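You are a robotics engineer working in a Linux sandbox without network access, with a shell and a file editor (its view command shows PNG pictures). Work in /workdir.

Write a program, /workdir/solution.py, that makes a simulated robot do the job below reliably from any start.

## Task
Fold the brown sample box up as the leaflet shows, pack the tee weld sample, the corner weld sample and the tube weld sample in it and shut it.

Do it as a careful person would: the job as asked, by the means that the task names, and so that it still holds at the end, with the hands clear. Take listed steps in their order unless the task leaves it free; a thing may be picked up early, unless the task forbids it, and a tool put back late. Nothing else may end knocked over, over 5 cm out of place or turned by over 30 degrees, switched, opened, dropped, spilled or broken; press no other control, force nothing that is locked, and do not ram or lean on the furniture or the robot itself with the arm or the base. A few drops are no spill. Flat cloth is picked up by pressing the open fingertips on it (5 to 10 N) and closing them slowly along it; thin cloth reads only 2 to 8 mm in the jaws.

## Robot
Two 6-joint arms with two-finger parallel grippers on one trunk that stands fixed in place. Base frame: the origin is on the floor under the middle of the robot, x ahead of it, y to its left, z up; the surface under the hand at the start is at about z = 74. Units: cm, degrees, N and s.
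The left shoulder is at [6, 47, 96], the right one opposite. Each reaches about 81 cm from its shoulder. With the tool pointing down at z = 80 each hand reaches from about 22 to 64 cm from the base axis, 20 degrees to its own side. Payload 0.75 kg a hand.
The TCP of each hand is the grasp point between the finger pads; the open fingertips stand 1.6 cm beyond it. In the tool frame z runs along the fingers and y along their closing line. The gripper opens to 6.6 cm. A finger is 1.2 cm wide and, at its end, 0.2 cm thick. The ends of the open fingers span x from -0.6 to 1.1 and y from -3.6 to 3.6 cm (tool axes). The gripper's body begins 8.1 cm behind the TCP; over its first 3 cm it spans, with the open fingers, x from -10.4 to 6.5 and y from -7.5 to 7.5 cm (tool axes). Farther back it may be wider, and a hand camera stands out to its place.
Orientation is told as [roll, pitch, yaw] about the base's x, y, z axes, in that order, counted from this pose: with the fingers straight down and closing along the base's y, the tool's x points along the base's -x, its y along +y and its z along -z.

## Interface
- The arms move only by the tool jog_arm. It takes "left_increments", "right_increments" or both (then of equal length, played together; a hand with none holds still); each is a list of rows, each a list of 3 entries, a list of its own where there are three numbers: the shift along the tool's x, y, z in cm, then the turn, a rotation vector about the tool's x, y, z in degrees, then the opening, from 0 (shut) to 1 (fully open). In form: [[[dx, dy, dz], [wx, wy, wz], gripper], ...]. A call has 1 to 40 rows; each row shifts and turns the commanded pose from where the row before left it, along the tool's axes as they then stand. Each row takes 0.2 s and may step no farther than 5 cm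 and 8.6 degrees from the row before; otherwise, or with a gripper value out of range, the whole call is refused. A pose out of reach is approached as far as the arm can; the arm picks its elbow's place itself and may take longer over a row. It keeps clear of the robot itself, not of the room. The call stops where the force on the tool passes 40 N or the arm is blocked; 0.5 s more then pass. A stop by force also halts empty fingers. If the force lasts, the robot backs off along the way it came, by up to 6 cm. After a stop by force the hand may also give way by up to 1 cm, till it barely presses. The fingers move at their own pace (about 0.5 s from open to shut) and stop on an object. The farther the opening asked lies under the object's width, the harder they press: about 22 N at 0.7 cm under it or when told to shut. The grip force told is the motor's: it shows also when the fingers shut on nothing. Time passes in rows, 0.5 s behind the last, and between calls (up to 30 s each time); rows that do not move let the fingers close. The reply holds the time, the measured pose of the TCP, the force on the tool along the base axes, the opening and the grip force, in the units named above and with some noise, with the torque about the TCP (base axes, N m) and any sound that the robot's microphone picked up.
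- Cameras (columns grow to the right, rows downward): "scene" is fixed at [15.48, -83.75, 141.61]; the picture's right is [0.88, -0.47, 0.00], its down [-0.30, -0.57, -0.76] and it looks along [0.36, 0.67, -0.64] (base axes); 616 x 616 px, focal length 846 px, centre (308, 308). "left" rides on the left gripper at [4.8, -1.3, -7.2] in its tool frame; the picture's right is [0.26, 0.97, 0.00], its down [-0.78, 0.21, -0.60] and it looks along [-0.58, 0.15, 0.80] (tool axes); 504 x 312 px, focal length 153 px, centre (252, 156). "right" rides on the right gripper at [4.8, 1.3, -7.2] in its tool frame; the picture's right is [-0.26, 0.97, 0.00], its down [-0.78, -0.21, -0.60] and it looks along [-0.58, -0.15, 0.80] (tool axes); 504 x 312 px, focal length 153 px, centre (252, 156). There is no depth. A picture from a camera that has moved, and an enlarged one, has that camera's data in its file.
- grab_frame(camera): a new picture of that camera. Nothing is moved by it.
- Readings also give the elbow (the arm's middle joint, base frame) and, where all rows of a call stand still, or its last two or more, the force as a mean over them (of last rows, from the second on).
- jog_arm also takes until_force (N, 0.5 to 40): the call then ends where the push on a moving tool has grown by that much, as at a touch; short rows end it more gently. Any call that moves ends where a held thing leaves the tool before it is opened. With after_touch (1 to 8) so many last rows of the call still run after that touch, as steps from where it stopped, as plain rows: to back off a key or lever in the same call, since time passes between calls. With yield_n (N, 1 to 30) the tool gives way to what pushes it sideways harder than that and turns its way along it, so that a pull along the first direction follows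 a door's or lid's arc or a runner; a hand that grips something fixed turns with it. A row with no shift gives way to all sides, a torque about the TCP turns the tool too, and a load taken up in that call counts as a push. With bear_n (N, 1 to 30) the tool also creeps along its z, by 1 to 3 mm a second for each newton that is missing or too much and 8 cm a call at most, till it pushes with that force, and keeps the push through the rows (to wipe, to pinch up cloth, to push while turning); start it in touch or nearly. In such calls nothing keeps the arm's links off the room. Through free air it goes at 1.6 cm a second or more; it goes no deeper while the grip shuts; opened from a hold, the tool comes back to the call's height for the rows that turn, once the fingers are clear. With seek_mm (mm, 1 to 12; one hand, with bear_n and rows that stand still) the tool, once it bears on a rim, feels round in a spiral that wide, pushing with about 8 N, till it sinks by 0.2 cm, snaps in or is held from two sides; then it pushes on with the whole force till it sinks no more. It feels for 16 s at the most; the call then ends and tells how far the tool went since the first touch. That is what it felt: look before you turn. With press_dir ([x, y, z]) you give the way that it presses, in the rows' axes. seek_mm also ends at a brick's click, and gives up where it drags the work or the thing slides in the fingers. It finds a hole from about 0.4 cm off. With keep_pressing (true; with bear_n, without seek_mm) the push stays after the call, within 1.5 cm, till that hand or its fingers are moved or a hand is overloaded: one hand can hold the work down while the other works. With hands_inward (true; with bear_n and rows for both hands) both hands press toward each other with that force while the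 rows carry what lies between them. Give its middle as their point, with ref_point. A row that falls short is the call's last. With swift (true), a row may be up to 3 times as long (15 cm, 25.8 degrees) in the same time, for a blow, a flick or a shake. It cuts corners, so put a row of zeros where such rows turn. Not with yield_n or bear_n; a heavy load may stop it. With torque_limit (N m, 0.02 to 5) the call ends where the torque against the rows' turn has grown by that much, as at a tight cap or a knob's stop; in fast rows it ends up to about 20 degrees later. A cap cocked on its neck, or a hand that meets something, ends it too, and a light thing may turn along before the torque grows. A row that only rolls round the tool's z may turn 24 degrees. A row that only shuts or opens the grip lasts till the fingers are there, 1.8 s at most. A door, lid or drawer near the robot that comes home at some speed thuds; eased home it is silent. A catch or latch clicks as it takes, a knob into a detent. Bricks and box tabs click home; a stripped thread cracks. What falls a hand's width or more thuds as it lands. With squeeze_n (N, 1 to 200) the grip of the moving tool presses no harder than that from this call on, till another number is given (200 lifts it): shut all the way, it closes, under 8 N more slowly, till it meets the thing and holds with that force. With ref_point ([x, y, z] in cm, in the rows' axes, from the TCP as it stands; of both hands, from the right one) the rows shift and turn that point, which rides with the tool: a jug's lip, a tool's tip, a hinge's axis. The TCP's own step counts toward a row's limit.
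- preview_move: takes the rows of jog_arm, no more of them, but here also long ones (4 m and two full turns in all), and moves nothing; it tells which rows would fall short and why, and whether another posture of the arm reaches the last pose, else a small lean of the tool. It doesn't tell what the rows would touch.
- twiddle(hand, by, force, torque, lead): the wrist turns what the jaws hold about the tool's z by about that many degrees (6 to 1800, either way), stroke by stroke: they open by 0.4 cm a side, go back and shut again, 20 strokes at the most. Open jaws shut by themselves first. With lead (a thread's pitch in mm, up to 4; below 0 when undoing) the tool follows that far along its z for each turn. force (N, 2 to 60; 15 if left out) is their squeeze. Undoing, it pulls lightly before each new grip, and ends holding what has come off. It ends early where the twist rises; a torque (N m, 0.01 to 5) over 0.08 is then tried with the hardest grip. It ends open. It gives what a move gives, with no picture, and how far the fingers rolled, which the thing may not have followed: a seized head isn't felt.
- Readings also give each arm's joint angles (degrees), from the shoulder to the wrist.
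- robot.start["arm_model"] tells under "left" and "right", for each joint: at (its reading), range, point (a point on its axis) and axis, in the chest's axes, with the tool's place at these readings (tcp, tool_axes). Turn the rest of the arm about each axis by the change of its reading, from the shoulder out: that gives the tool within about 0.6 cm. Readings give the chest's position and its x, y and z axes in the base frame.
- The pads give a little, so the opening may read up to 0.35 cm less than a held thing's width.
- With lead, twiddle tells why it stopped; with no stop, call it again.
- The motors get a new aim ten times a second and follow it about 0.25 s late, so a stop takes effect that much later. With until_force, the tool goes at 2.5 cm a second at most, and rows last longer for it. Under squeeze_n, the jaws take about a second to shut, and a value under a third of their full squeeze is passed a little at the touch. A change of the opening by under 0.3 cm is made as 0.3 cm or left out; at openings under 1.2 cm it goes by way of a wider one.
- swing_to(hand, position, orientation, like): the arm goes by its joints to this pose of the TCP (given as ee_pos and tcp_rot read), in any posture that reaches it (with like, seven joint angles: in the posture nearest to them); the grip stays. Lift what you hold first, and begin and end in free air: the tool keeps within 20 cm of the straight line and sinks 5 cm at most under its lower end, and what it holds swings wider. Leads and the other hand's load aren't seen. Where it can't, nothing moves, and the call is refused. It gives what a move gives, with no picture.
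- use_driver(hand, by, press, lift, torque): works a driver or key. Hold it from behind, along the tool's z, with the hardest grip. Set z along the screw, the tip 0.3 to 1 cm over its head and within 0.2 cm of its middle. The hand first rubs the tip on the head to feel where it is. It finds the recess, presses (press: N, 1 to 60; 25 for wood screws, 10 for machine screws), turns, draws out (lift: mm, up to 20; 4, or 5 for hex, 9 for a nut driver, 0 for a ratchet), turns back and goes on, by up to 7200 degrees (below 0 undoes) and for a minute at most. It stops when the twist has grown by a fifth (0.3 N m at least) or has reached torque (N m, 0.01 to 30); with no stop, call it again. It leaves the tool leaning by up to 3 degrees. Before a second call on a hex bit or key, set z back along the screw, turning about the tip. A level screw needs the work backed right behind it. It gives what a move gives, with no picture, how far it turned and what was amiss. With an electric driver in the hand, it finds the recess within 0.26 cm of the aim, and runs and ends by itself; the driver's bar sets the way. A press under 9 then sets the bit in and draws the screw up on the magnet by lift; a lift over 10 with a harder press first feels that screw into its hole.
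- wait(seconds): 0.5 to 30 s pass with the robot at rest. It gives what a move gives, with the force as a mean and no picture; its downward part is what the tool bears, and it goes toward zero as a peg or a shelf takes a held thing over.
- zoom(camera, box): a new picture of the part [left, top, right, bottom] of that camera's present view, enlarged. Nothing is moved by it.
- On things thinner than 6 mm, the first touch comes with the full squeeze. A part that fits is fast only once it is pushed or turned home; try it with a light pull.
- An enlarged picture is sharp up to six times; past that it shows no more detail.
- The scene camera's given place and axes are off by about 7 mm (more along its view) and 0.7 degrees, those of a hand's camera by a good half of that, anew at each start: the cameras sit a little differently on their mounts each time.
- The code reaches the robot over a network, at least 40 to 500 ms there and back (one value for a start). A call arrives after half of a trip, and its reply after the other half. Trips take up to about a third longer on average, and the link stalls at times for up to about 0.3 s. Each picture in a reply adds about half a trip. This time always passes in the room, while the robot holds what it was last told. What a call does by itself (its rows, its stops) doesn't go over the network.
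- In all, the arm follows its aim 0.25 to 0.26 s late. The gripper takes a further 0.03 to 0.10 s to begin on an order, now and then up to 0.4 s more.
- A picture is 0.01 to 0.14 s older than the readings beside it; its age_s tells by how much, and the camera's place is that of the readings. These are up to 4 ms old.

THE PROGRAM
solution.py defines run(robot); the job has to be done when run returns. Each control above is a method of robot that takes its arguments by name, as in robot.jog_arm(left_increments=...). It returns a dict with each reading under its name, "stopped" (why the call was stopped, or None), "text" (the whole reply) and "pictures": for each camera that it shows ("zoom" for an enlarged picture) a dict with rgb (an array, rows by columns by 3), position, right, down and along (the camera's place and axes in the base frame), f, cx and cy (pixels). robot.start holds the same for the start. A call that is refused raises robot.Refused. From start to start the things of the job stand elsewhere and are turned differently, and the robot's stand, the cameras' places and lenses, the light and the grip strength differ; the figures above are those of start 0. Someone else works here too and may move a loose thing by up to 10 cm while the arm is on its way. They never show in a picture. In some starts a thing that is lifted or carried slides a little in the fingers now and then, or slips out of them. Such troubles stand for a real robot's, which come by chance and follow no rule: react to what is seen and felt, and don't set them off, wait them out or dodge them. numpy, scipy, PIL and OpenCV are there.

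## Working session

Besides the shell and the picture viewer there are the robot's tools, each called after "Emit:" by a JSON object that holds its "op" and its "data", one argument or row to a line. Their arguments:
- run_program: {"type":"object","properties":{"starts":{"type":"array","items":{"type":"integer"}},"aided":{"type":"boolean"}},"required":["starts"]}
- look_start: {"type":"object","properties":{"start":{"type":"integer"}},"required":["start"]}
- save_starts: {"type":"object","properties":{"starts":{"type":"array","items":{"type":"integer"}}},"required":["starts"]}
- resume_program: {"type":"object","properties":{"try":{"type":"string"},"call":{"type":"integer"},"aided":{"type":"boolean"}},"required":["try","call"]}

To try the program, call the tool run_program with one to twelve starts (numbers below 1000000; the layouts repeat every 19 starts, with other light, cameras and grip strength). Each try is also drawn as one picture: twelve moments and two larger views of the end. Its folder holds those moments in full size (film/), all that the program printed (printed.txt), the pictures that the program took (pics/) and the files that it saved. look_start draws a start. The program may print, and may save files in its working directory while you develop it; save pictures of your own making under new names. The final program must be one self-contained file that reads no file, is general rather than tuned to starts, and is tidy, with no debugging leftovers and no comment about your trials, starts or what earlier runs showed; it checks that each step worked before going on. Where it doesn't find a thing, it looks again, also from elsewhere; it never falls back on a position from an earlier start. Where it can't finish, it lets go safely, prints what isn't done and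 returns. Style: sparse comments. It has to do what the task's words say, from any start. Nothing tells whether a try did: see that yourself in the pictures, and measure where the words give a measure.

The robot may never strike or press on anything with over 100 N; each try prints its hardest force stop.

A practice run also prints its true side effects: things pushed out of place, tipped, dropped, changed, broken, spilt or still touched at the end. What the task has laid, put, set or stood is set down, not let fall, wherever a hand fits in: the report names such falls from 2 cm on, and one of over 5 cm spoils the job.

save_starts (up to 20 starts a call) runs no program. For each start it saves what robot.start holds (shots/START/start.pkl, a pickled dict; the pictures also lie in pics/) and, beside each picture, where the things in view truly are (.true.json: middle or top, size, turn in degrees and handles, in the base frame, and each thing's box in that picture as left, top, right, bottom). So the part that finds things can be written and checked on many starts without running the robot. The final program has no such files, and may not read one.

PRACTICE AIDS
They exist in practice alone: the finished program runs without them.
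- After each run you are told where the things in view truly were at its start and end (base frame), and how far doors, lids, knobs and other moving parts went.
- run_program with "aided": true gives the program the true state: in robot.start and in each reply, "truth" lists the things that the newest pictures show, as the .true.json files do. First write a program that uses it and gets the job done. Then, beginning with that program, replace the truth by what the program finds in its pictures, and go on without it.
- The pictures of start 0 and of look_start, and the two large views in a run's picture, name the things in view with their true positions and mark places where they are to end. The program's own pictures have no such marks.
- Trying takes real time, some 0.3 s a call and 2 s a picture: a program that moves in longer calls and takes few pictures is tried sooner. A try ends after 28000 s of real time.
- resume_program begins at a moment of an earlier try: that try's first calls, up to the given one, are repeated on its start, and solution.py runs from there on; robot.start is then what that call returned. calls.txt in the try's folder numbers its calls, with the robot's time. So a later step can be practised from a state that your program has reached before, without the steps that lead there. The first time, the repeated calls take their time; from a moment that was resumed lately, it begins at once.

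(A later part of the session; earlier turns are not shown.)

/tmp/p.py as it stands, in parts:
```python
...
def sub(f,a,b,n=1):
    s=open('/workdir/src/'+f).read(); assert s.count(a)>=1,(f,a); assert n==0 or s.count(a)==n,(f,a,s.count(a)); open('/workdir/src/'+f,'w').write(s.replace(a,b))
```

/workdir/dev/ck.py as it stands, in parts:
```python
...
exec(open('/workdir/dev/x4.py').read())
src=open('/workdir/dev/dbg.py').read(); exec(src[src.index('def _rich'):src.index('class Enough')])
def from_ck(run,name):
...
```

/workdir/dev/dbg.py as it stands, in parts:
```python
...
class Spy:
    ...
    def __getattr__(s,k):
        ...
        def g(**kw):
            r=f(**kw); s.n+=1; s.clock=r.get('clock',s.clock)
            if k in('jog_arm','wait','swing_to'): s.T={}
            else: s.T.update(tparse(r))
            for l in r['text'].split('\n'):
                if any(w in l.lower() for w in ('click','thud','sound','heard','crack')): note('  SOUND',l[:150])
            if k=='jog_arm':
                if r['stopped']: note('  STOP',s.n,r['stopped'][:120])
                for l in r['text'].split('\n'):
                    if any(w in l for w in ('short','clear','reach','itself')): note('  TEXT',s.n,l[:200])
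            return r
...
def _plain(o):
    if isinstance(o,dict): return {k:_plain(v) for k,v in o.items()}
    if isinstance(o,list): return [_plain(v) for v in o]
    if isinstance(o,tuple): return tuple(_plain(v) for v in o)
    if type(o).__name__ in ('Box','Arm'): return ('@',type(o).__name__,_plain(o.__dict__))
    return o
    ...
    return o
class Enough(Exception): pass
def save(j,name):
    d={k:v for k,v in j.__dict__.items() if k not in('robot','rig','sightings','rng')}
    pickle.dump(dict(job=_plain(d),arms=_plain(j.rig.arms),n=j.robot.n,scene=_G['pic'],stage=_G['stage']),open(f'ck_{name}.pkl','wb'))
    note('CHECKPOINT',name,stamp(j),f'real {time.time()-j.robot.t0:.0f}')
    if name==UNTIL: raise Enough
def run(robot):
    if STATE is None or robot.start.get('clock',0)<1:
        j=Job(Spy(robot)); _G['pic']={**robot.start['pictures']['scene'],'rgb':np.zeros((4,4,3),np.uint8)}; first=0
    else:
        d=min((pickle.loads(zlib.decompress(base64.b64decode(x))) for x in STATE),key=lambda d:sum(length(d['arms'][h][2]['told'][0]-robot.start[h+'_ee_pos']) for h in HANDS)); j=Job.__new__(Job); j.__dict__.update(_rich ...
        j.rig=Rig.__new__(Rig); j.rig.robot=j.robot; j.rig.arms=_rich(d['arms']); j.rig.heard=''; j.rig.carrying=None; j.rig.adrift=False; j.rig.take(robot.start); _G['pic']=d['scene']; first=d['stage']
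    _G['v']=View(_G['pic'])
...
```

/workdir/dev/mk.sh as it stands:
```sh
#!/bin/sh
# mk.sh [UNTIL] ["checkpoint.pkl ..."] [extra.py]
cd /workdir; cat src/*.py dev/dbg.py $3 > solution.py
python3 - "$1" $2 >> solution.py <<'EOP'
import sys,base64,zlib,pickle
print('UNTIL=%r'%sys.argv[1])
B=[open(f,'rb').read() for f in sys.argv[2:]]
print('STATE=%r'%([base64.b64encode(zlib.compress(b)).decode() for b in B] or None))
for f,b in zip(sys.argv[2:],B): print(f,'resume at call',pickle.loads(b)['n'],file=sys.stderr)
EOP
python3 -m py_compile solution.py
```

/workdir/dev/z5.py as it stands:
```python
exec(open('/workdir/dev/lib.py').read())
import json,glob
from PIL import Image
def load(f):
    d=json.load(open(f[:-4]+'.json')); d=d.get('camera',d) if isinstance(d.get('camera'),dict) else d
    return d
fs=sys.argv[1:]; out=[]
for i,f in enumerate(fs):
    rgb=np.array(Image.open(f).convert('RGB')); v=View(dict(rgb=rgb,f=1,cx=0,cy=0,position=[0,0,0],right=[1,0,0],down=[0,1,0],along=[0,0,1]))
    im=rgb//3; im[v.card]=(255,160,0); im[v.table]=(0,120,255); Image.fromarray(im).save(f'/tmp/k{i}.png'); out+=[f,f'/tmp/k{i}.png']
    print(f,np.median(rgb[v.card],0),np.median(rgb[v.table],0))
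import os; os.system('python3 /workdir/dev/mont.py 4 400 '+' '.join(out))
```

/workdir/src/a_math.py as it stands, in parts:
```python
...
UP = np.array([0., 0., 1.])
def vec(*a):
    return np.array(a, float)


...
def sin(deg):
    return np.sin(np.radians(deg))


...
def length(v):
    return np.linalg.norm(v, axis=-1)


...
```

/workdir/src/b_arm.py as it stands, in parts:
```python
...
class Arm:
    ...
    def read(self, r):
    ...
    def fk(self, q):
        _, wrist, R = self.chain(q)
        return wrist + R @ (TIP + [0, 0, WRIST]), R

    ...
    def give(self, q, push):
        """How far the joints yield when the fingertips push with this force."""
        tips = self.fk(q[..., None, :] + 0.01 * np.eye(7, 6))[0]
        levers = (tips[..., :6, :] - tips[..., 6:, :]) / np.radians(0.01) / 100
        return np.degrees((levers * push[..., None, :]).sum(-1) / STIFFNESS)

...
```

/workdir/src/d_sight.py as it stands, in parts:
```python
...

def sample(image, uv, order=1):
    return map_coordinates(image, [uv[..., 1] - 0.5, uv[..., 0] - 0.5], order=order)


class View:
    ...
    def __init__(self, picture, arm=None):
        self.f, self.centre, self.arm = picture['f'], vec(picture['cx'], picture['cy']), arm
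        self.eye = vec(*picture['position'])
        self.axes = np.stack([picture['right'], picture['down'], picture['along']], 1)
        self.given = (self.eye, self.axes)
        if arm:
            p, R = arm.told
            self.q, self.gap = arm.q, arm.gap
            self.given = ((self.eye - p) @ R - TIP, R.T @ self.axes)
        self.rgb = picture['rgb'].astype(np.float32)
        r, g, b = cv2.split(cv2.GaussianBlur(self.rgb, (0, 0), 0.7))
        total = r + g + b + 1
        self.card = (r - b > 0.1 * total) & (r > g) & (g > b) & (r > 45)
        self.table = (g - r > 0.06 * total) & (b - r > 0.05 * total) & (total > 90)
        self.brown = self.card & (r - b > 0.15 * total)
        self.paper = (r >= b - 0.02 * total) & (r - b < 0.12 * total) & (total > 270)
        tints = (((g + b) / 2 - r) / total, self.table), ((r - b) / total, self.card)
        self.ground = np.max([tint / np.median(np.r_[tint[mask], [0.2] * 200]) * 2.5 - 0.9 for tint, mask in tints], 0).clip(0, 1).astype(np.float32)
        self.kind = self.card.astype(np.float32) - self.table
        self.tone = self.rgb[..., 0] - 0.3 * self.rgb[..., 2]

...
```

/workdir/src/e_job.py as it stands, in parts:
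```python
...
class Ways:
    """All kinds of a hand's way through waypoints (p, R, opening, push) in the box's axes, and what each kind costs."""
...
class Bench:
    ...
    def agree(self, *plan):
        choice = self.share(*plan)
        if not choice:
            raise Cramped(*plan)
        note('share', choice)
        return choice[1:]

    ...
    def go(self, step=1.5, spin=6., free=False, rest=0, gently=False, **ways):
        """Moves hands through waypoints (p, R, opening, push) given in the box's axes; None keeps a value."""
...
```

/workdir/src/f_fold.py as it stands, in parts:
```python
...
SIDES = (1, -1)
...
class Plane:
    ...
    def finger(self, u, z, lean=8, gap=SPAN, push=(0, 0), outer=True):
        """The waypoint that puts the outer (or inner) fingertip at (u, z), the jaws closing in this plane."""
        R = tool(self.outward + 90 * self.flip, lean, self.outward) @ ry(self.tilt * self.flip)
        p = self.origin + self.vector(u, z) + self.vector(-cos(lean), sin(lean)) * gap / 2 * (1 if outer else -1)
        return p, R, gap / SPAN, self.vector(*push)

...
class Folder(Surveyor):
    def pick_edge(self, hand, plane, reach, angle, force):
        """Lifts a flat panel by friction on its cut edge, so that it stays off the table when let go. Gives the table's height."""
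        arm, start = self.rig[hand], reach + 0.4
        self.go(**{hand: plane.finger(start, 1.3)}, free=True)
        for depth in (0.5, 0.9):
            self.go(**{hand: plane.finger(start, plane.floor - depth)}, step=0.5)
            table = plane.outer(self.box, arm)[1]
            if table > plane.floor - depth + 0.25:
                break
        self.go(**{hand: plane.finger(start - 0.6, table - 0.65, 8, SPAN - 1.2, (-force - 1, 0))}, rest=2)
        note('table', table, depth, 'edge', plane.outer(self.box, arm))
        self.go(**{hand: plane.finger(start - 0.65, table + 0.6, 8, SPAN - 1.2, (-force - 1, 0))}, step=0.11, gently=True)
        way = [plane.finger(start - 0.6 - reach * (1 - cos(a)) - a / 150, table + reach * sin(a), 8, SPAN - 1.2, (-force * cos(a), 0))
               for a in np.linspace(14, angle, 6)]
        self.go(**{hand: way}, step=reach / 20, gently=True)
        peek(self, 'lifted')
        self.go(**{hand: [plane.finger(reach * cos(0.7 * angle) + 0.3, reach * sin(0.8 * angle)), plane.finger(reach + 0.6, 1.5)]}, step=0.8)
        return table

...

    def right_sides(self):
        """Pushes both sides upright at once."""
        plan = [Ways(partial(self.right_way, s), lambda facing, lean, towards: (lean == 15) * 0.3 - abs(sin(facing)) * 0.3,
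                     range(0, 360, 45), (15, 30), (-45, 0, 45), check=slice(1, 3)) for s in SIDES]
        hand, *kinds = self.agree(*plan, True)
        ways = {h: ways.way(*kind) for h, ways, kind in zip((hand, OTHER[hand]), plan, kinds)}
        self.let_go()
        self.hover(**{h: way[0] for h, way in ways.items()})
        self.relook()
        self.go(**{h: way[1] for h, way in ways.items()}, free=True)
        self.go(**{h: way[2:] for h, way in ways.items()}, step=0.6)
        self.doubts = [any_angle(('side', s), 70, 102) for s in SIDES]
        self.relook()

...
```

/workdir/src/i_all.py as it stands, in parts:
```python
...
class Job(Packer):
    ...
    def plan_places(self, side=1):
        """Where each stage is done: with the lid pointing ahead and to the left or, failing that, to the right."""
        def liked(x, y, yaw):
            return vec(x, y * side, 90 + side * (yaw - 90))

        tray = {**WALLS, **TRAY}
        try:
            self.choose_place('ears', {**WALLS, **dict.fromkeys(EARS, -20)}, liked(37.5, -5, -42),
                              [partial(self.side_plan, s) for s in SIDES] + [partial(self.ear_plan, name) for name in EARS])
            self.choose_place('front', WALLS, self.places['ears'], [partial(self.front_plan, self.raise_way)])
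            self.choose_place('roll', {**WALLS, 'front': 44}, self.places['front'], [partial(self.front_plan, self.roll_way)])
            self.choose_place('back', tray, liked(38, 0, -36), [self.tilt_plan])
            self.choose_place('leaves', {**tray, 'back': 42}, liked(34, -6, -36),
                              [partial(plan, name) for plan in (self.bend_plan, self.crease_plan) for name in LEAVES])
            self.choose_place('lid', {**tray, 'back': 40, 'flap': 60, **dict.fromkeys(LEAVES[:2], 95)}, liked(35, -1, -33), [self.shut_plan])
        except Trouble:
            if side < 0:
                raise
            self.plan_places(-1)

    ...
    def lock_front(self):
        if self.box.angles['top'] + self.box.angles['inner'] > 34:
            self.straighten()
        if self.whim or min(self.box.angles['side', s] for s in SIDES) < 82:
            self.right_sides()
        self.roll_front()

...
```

View /tmp/m.png

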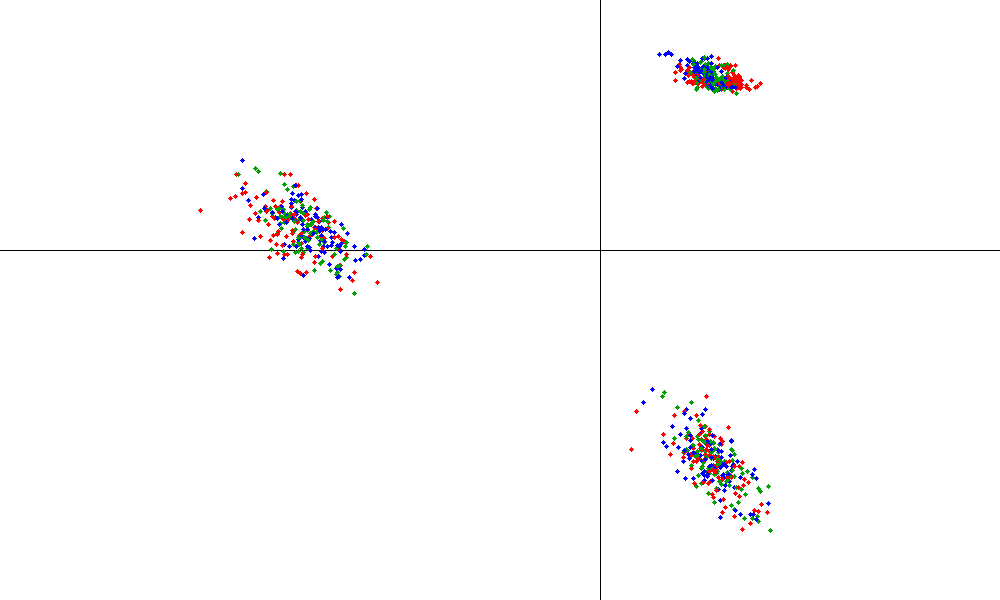

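```bash
cd /workdir && cp -r src src_v4 && python3 - <<'E'
exec(open('/workdir/dev/p.py').read())
sub('src/d_sight.py','''def sample(image, uv, order=1):''','''TEAL = vec(-0.42, 0, 0.03)


def balanced(rgb):
    """A picture without its colour cast, which the table top gives away."""
    some = rgb[::3, ::3].reshape(-1, 3)
    some = some[some.sum(1) > 150] + 1.
    tints, usual = np.log(some / some[:, 1:2]), TEAL
    for spread in (0.2, 0.12):
        usual = np.median(np.r_[tints[length(tints - usual) < spread], [usual] * 100], 0)
    return (rgb * np.exp(TEAL - usual)).astype(np.float32)


def sample(image, uv, order=1):''')
sub('src/d_sight.py',"self.rgb = picture['rgb'].astype(np.float32)","self.rgb = balanced(picture['rgb'])")
sub('src/f_fold.py','''        self.go(**{hand: plane.finger(start - 0.6, table - 0.65, 8,''','''        depth = np.clip(arm.fk(arm.q + arm.give(arm.q, 5 * UP))[0][2] - arm.fk(arm.q)[0][2], 0.3, 0.65)
        self.go(**{hand: plane.finger(start - 0.6, table - depth, 8,''')
sub('src/f_fold.py','''    def right_sides(self):
        """Pushes both sides upright at once."""
        plan = [Ways(partial(self.right_way, s), lambda facing, lean, towards: (lean == 15) * 0.3 - abs(sin(facing)) * 0.3,
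                     range(0, 360, 45), (15, 30), (-45, 0, 45), check=slice(1, 3)) for s in SIDES]
        hand, *kinds = self.agree(*plan, True)
''','''    def right_plan(self):
        return *(Ways(partial(self.right_way, s), lambda facing, lean, towards: (lean == 15) * 0.3 - abs(sin(facing)) * 0.3,
                      range(0, 360, 45), (15, 30), (-45, 0, 45), check=slice(1, 3)) for s in SIDES), True

    def right_sides(self):
        """Pushes both sides upright at once, so that their edges stop the front wall."""
        plan = self.right_plan()
        hand, *kinds = self.agree(*plan)
''')
sub('src/i_all.py','''        if self.whim or min(self.box.angles['side', s] for s in SIDES) < 82:
            self.right_sides()
''','''        self.right_sides()
''')
sub('src/i_all.py',"[partial(self.front_plan, self.roll_way)])","[partial(self.front_plan, self.roll_way), self.right_plan])")
sub('dev/dbg.py','''class Enough(Exception): pass''','''class Enough(Exception): pass
import hashlib
_view,_relook=Bench.view,Bench.relook
def _v(j,camera):
    v=_view(j,camera); _G.setdefault('views',[]).append(dict(cam=camera,md5=_G['md5'],eye=v.eye,axes=v.axes,f=v.f,centre=v.centre,q=getattr(v,'q',None))); return v
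def _r(j,hoped=()):
    _G['views']=[]; d=dict(n=j.robot.n,box=_plain(j.box),hoped=dict(hoped),doubts=list(j.doubts),locked=list(j.locked),arms={h:(a.q+a.offset,a.gap) for h,a in j.rig.arms.items()},shoulders={h:a.shoulder for h,a in j.rig.arms.items()},table=j.table,by=traceback.extract_stack()[-2].name)
    try: return _relook(j,hoped)
    finally:
        d.update(views=_G['views'],found=_plain(j.box),truth=dict(j.robot.T))
        with open('looks.pkl','ab') as f: pickle.dump(d,f)
Bench.view,Bench.relook=_v,_r''')
sub('dev/dbg.py','''            if k in('jog_arm','wait','swing_to'): s.T={}''','''            if k=='grab_frame': _G['md5']=hashlib.md5(np.ascontiguousarray(r['pictures'][kw['camera']]['rgb']).tobytes()).hexdigest()
            if k in('jog_arm','wait','swing_to'): s.T={}''')
E
cat dev/p.py; python3 dev/z5.py runs/090_start35/pics/153_scene.png runs/090_start35/pics/151_left.png; cat dev/x6.py | head -20; timeout 500 python3 dev/x6.py "[5,10,18]" 2>&1 | grep -vE "^share|^STEP|^drag|^table|misses" | cut -c1-200 | tail -30
```

```text
import re
def sub(f,a,b,n=1):
    s=open('/workdir/src/'+f).read(); assert s.count(a)>=1,(f,a); assert n==0 or s.count(a)==n,(f,a,s.count(a)); open('/workdir/src/'+f,'w').write(s.replace(a,b))
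runs/090_start35/pics/153_scene.png [139. 106.  93.] [ 73. 125. 137.]
runs/090_start35/pics/151_left.png [183. 152. 111.] [ 82. 125. 128.]
# whole job on the kinematic stand-in
import sys
args=sys.argv[1:]; sys.argv=sys.argv[:1]
exec(open('/workdir/dev/x4.py').read())
JAWS={k:(-1,v[1]) for k,v in JAWS.items()}
for n in eval(args[0]):
    F,j=mock(n); out=[]; t=time.time()
    def note(*a):
        if a[0].startswith('TROUBLE'): out.append(str(a[1:]))
        if len(args)>1: print(*a)
    def roll(orig=j.roll_front):
        orig(); j.box,j.locked=j.box.bent(TRAY),list(TRAY)
    j.roll_front=roll
    type(j).anchor=property(lambda s:None,lambda s,v:None)
    j.take_stock=lambda n:None; j.find_things=lambda:None; table_sides=lambda v:j.table
    try:
        for name,st in STAGES.items(): st(j); L=np.array(F.log); out.append(f'{F.clock:.0f}:{L.min(0)[1:].round(0).astype(int)}'); F.log=[]
    except Trouble as e: out.append('GAVE UP '+str(e))
    print(n,f'{time.time()-t:.0f}s',*out,flush=True)
5 8s 65:[ 8 13  6  5  5] 225:[2 9 5 1 1] 311:[3 7 1 0 2] 356:[ 2 11 10  3  8] 474:[ 1 12  8  3  0] 553:[ 3 14 14  8  7] 592:[ 1 15 14  6 11]
10 14s 51:[14 16 12  6  5] 222:[ 2  7  3  1 -1] 345:[2 5 5 1 3] 390:[ 2 11 12  3 11] 505:[ 3 12 12  4  2] 586:[ 3 11 11  8  6] 626:[ 1 15 20  6 11]
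18 7s 47:[14 13  8  6  5] 211:[ 3 12  5  1  1] 294:[ 3 11  8  0  3] 338:[ 4 11 19  3  8] 456:[ 1 12  8  3  0] 537:[ 3 16 14  8  7] 577:[ 1 16 14  6 11]Traceback (most recent call last):
  File "<stdin>", line 2, in <module>
  File "<string>", line 3, in sub
FileNotFoundError: [Errno 2] No such file or directory: '/workdir/src/src/d_sight.py'
```

View /tmp/m.png

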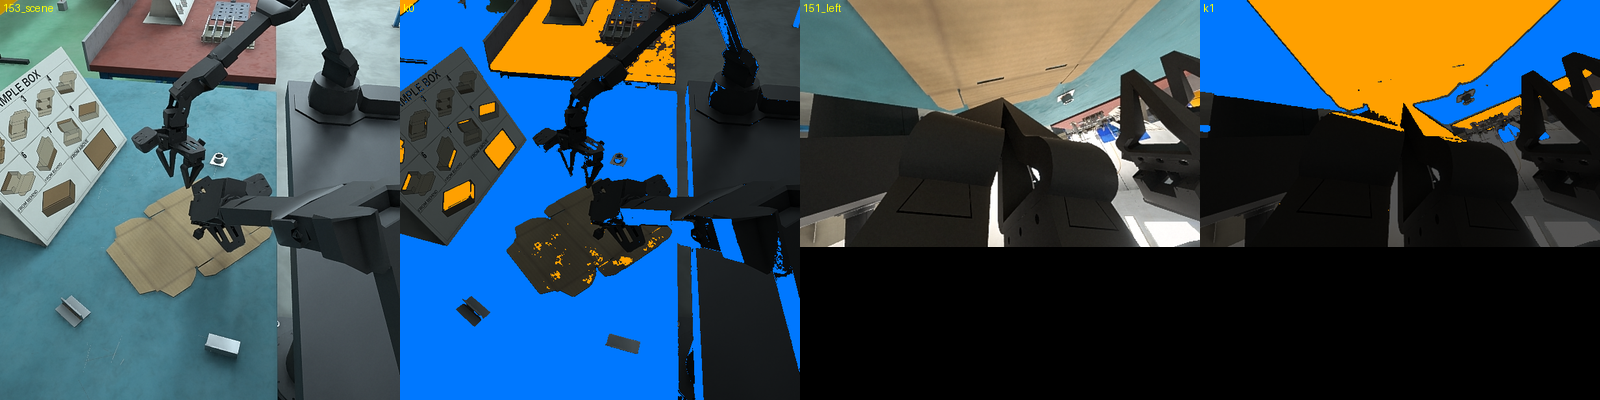

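```bash
cd /workdir && python3 - <<'E'
exec(open('/workdir/dev/p.py').read())
sub('d_sight.py','''def sample(image, uv, order=1):''','''TEAL = vec(-0.42, 0, 0.03)


def balanced(rgb):
    """A picture without its colour cast, which the table top gives away."""
    some = rgb[::3, ::3].reshape(-1, 3)
    some = some[some.sum(1) > 150] + 1.
    tints, usual = np.log(some / some[:, 1:2]), TEAL
    for spread in (0.2, 0.12):
        usual = np.median(np.r_[tints[length(tints - usual) < spread], [usual] * 100], 0)
    return (rgb * np.exp(TEAL - usual)).astype(np.float32)


def sample(image, uv, order=1):''')
sub('d_sight.py',"1.)]]\n\n\nTEAL","1.)]]\nTEAL")
sub('d_sight.py',"self.rgb = picture['rgb'].astype(np.float32)","self.rgb = balanced(picture['rgb'])")
sub('f_fold.py','''        self.go(**{hand: plane.finger(start - 0.6, table - 0.65, 8,''','''        depth = np.clip(arm.fk(arm.q + arm.give(arm.q, 5 * UP))[0][2] - arm.fk(arm.q)[0][2], 0.3, 0.65)
        self.go(**{hand: plane.finger(start - 0.6, table - depth, 8,''')
sub('f_fold.py','''    def right_sides(self):
        """Pushes both sides upright at once."""
        plan = [Ways(partial(self.right_way, s), lambda facing, lean, towards: (lean == 15) * 0.3 - abs(sin(facing)) * 0.3,
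                     range(0, 360, 45), (15, 30), (-45, 0, 45), check=slice(1, 3)) for s in SIDES]
        hand, *kinds = self.agree(*plan, True)
''','''    def right_plan(self):
        return *(Ways(partial(self.right_way, s), lambda facing, lean, towards: (lean == 15) * 0.3 - abs(sin(facing)) * 0.3,
                      range(0, 360, 45), (15, 30), (-45, 0, 45), check=slice(1, 3)) for s in SIDES), True

    def right_sides(self):
        """Pushes both sides upright at once, so that their edges stop the front wall."""
        plan = self.right_plan()
        hand, *kinds = self.agree(*plan)
''')
sub('i_all.py','''        if self.whim or min(self.box.angles['side', s] for s in SIDES) < 82:
            self.right_sides()
''','''        self.right_sides()
''')
sub('i_all.py',"[partial(self.front_plan, self.roll_way)])","[partial(self.front_plan, self.roll_way), self.right_plan])")
sub('../dev/dbg.py','''class Enough(Exception): pass''','''class Enough(Exception): pass
import hashlib
_view,_relook=Bench.view,Bench.relook
def _v(j,camera):
    v=_view(j,camera); _G.setdefault('views',[]).append(dict(cam=camera,md5=_G['md5'],eye=v.eye,axes=v.axes,f=v.f,centre=v.centre,q=getattr(v,'q',None))); return v
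def _r(j,hoped=()):
    _G['views']=[]; d=dict(n=j.robot.n,box=_plain(j.box),hoped=dict(hoped),doubts=list(j.doubts),locked=list(j.locked),arms={h:(a.q+a.offset,a.gap) for h,a in j.rig.arms.items()},shoulders={h:a.shoulder for h,a in j.rig.arms.items()},table=j.table,by=traceback.extract_stack()[-2].name)
    try: return _relook(j,hoped)
    finally:
        d.update(views=_G['views'],found=_plain(j.box),truth=dict(j.robot.T))
        with open('looks.pkl','ab') as f: pickle.dump(d,f)
Bench.view,Bench.relook=_v,_r''')
sub('../dev/dbg.py','''            if k in('jog_arm','wait','swing_to'): s.T={}''','''            if k=='grab_frame': _G['md5']=hashlib.md5(np.ascontiguousarray(r['pictures'][kw['camera']]['rgb']).tobytes()).hexdigest()
            if k in('jog_arm','wait','swing_to'): s.T={}''')
E
python3 dev/z5.py runs/090_start35/pics/153_scene.png runs/090_start35/pics/151_left.png; timeout 500 python3 dev/x6.py "[5,10,18,17,11]" 2>&1 | grep -vE "^share|^STEP|^drag|^table|misses" | cut -c1-200 | tail -30
```

```text
runs/090_start35/pics/153_scene.png [142. 120. 103.] [ 72. 124. 138.]
runs/090_start35/pics/151_left.png [183. 152. 111.] [ 82. 125. 128.]
5 8s 65:[ 8 13  6  5  5] 225:[2 9 5 1 1] 323:[2 7 1 0 3] 367:[ 3 10 10  3  8] 485:[ 1 12  8  3  0] 563:[ 3 14 14  8  7] 602:[ 1 15 14  6 11]
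10 13s 51:[14 16 12  6  5] 222:[ 2  7  3  1 -1] 353:[3 5 5 1 3] 397:[ 2 11 12  3 11] 513:[ 3 12 12  4  2] 594:[ 3 11 12  8  6] 633:[ 1 15 20  6 11]
18 7s 47:[14 13  8  6  5] 211:[ 3 12  5  1  1] 312:[ 3 11  8  0  3] 356:[ 4 11 19  3  8] 473:[ 1 12  8  3  0] 555:[ 3 16 14  8  7] 594:[ 1 16 14  6 11]
17 8s 34:[13 21 10  6  3] 202:[2 9 7 1 1] 302:[3 7 6 0 3] 347:[ 3 10 17  2  8] 463:[ 2 11  6  2  0] 545:[ 3 14  9  8  7] 584:[ 1 13 15  6 11]
11 9s 63:[11 12 11  6  5] 223:[2 9 5 1 1] 322:[2 7 1 0 3] 366:[ 3 10 10  3  8] 482:[ 2 11  6  2  0] 563:[3 9 9 8 7] 603:[ 1 16 14  6 11]
```

View /tmp/m.png

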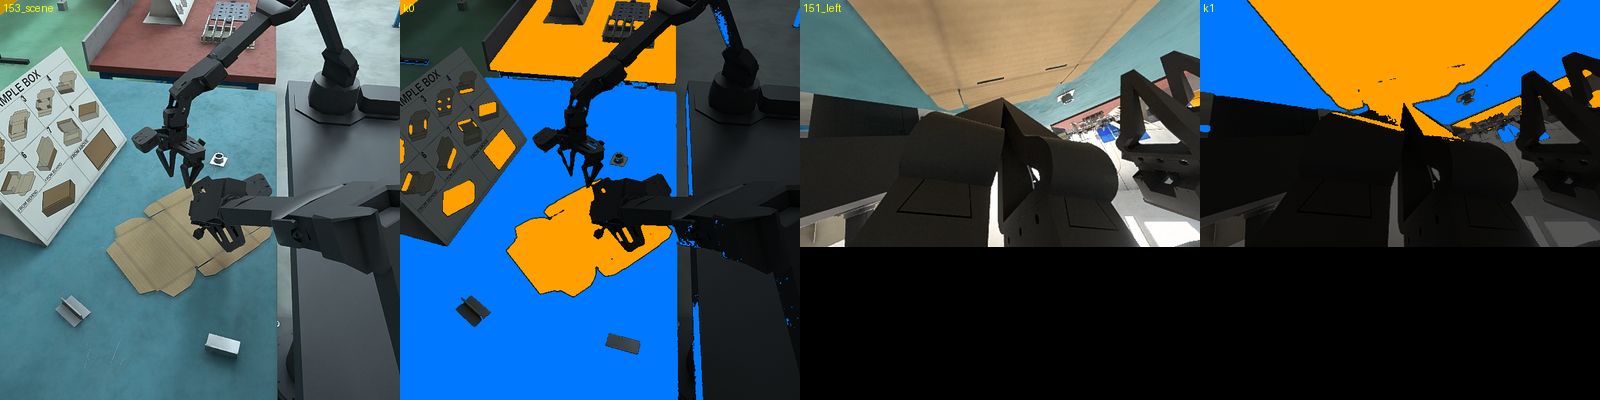

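```bash
cd /workdir && dev/mk.sh
```

```text
(no output)
```

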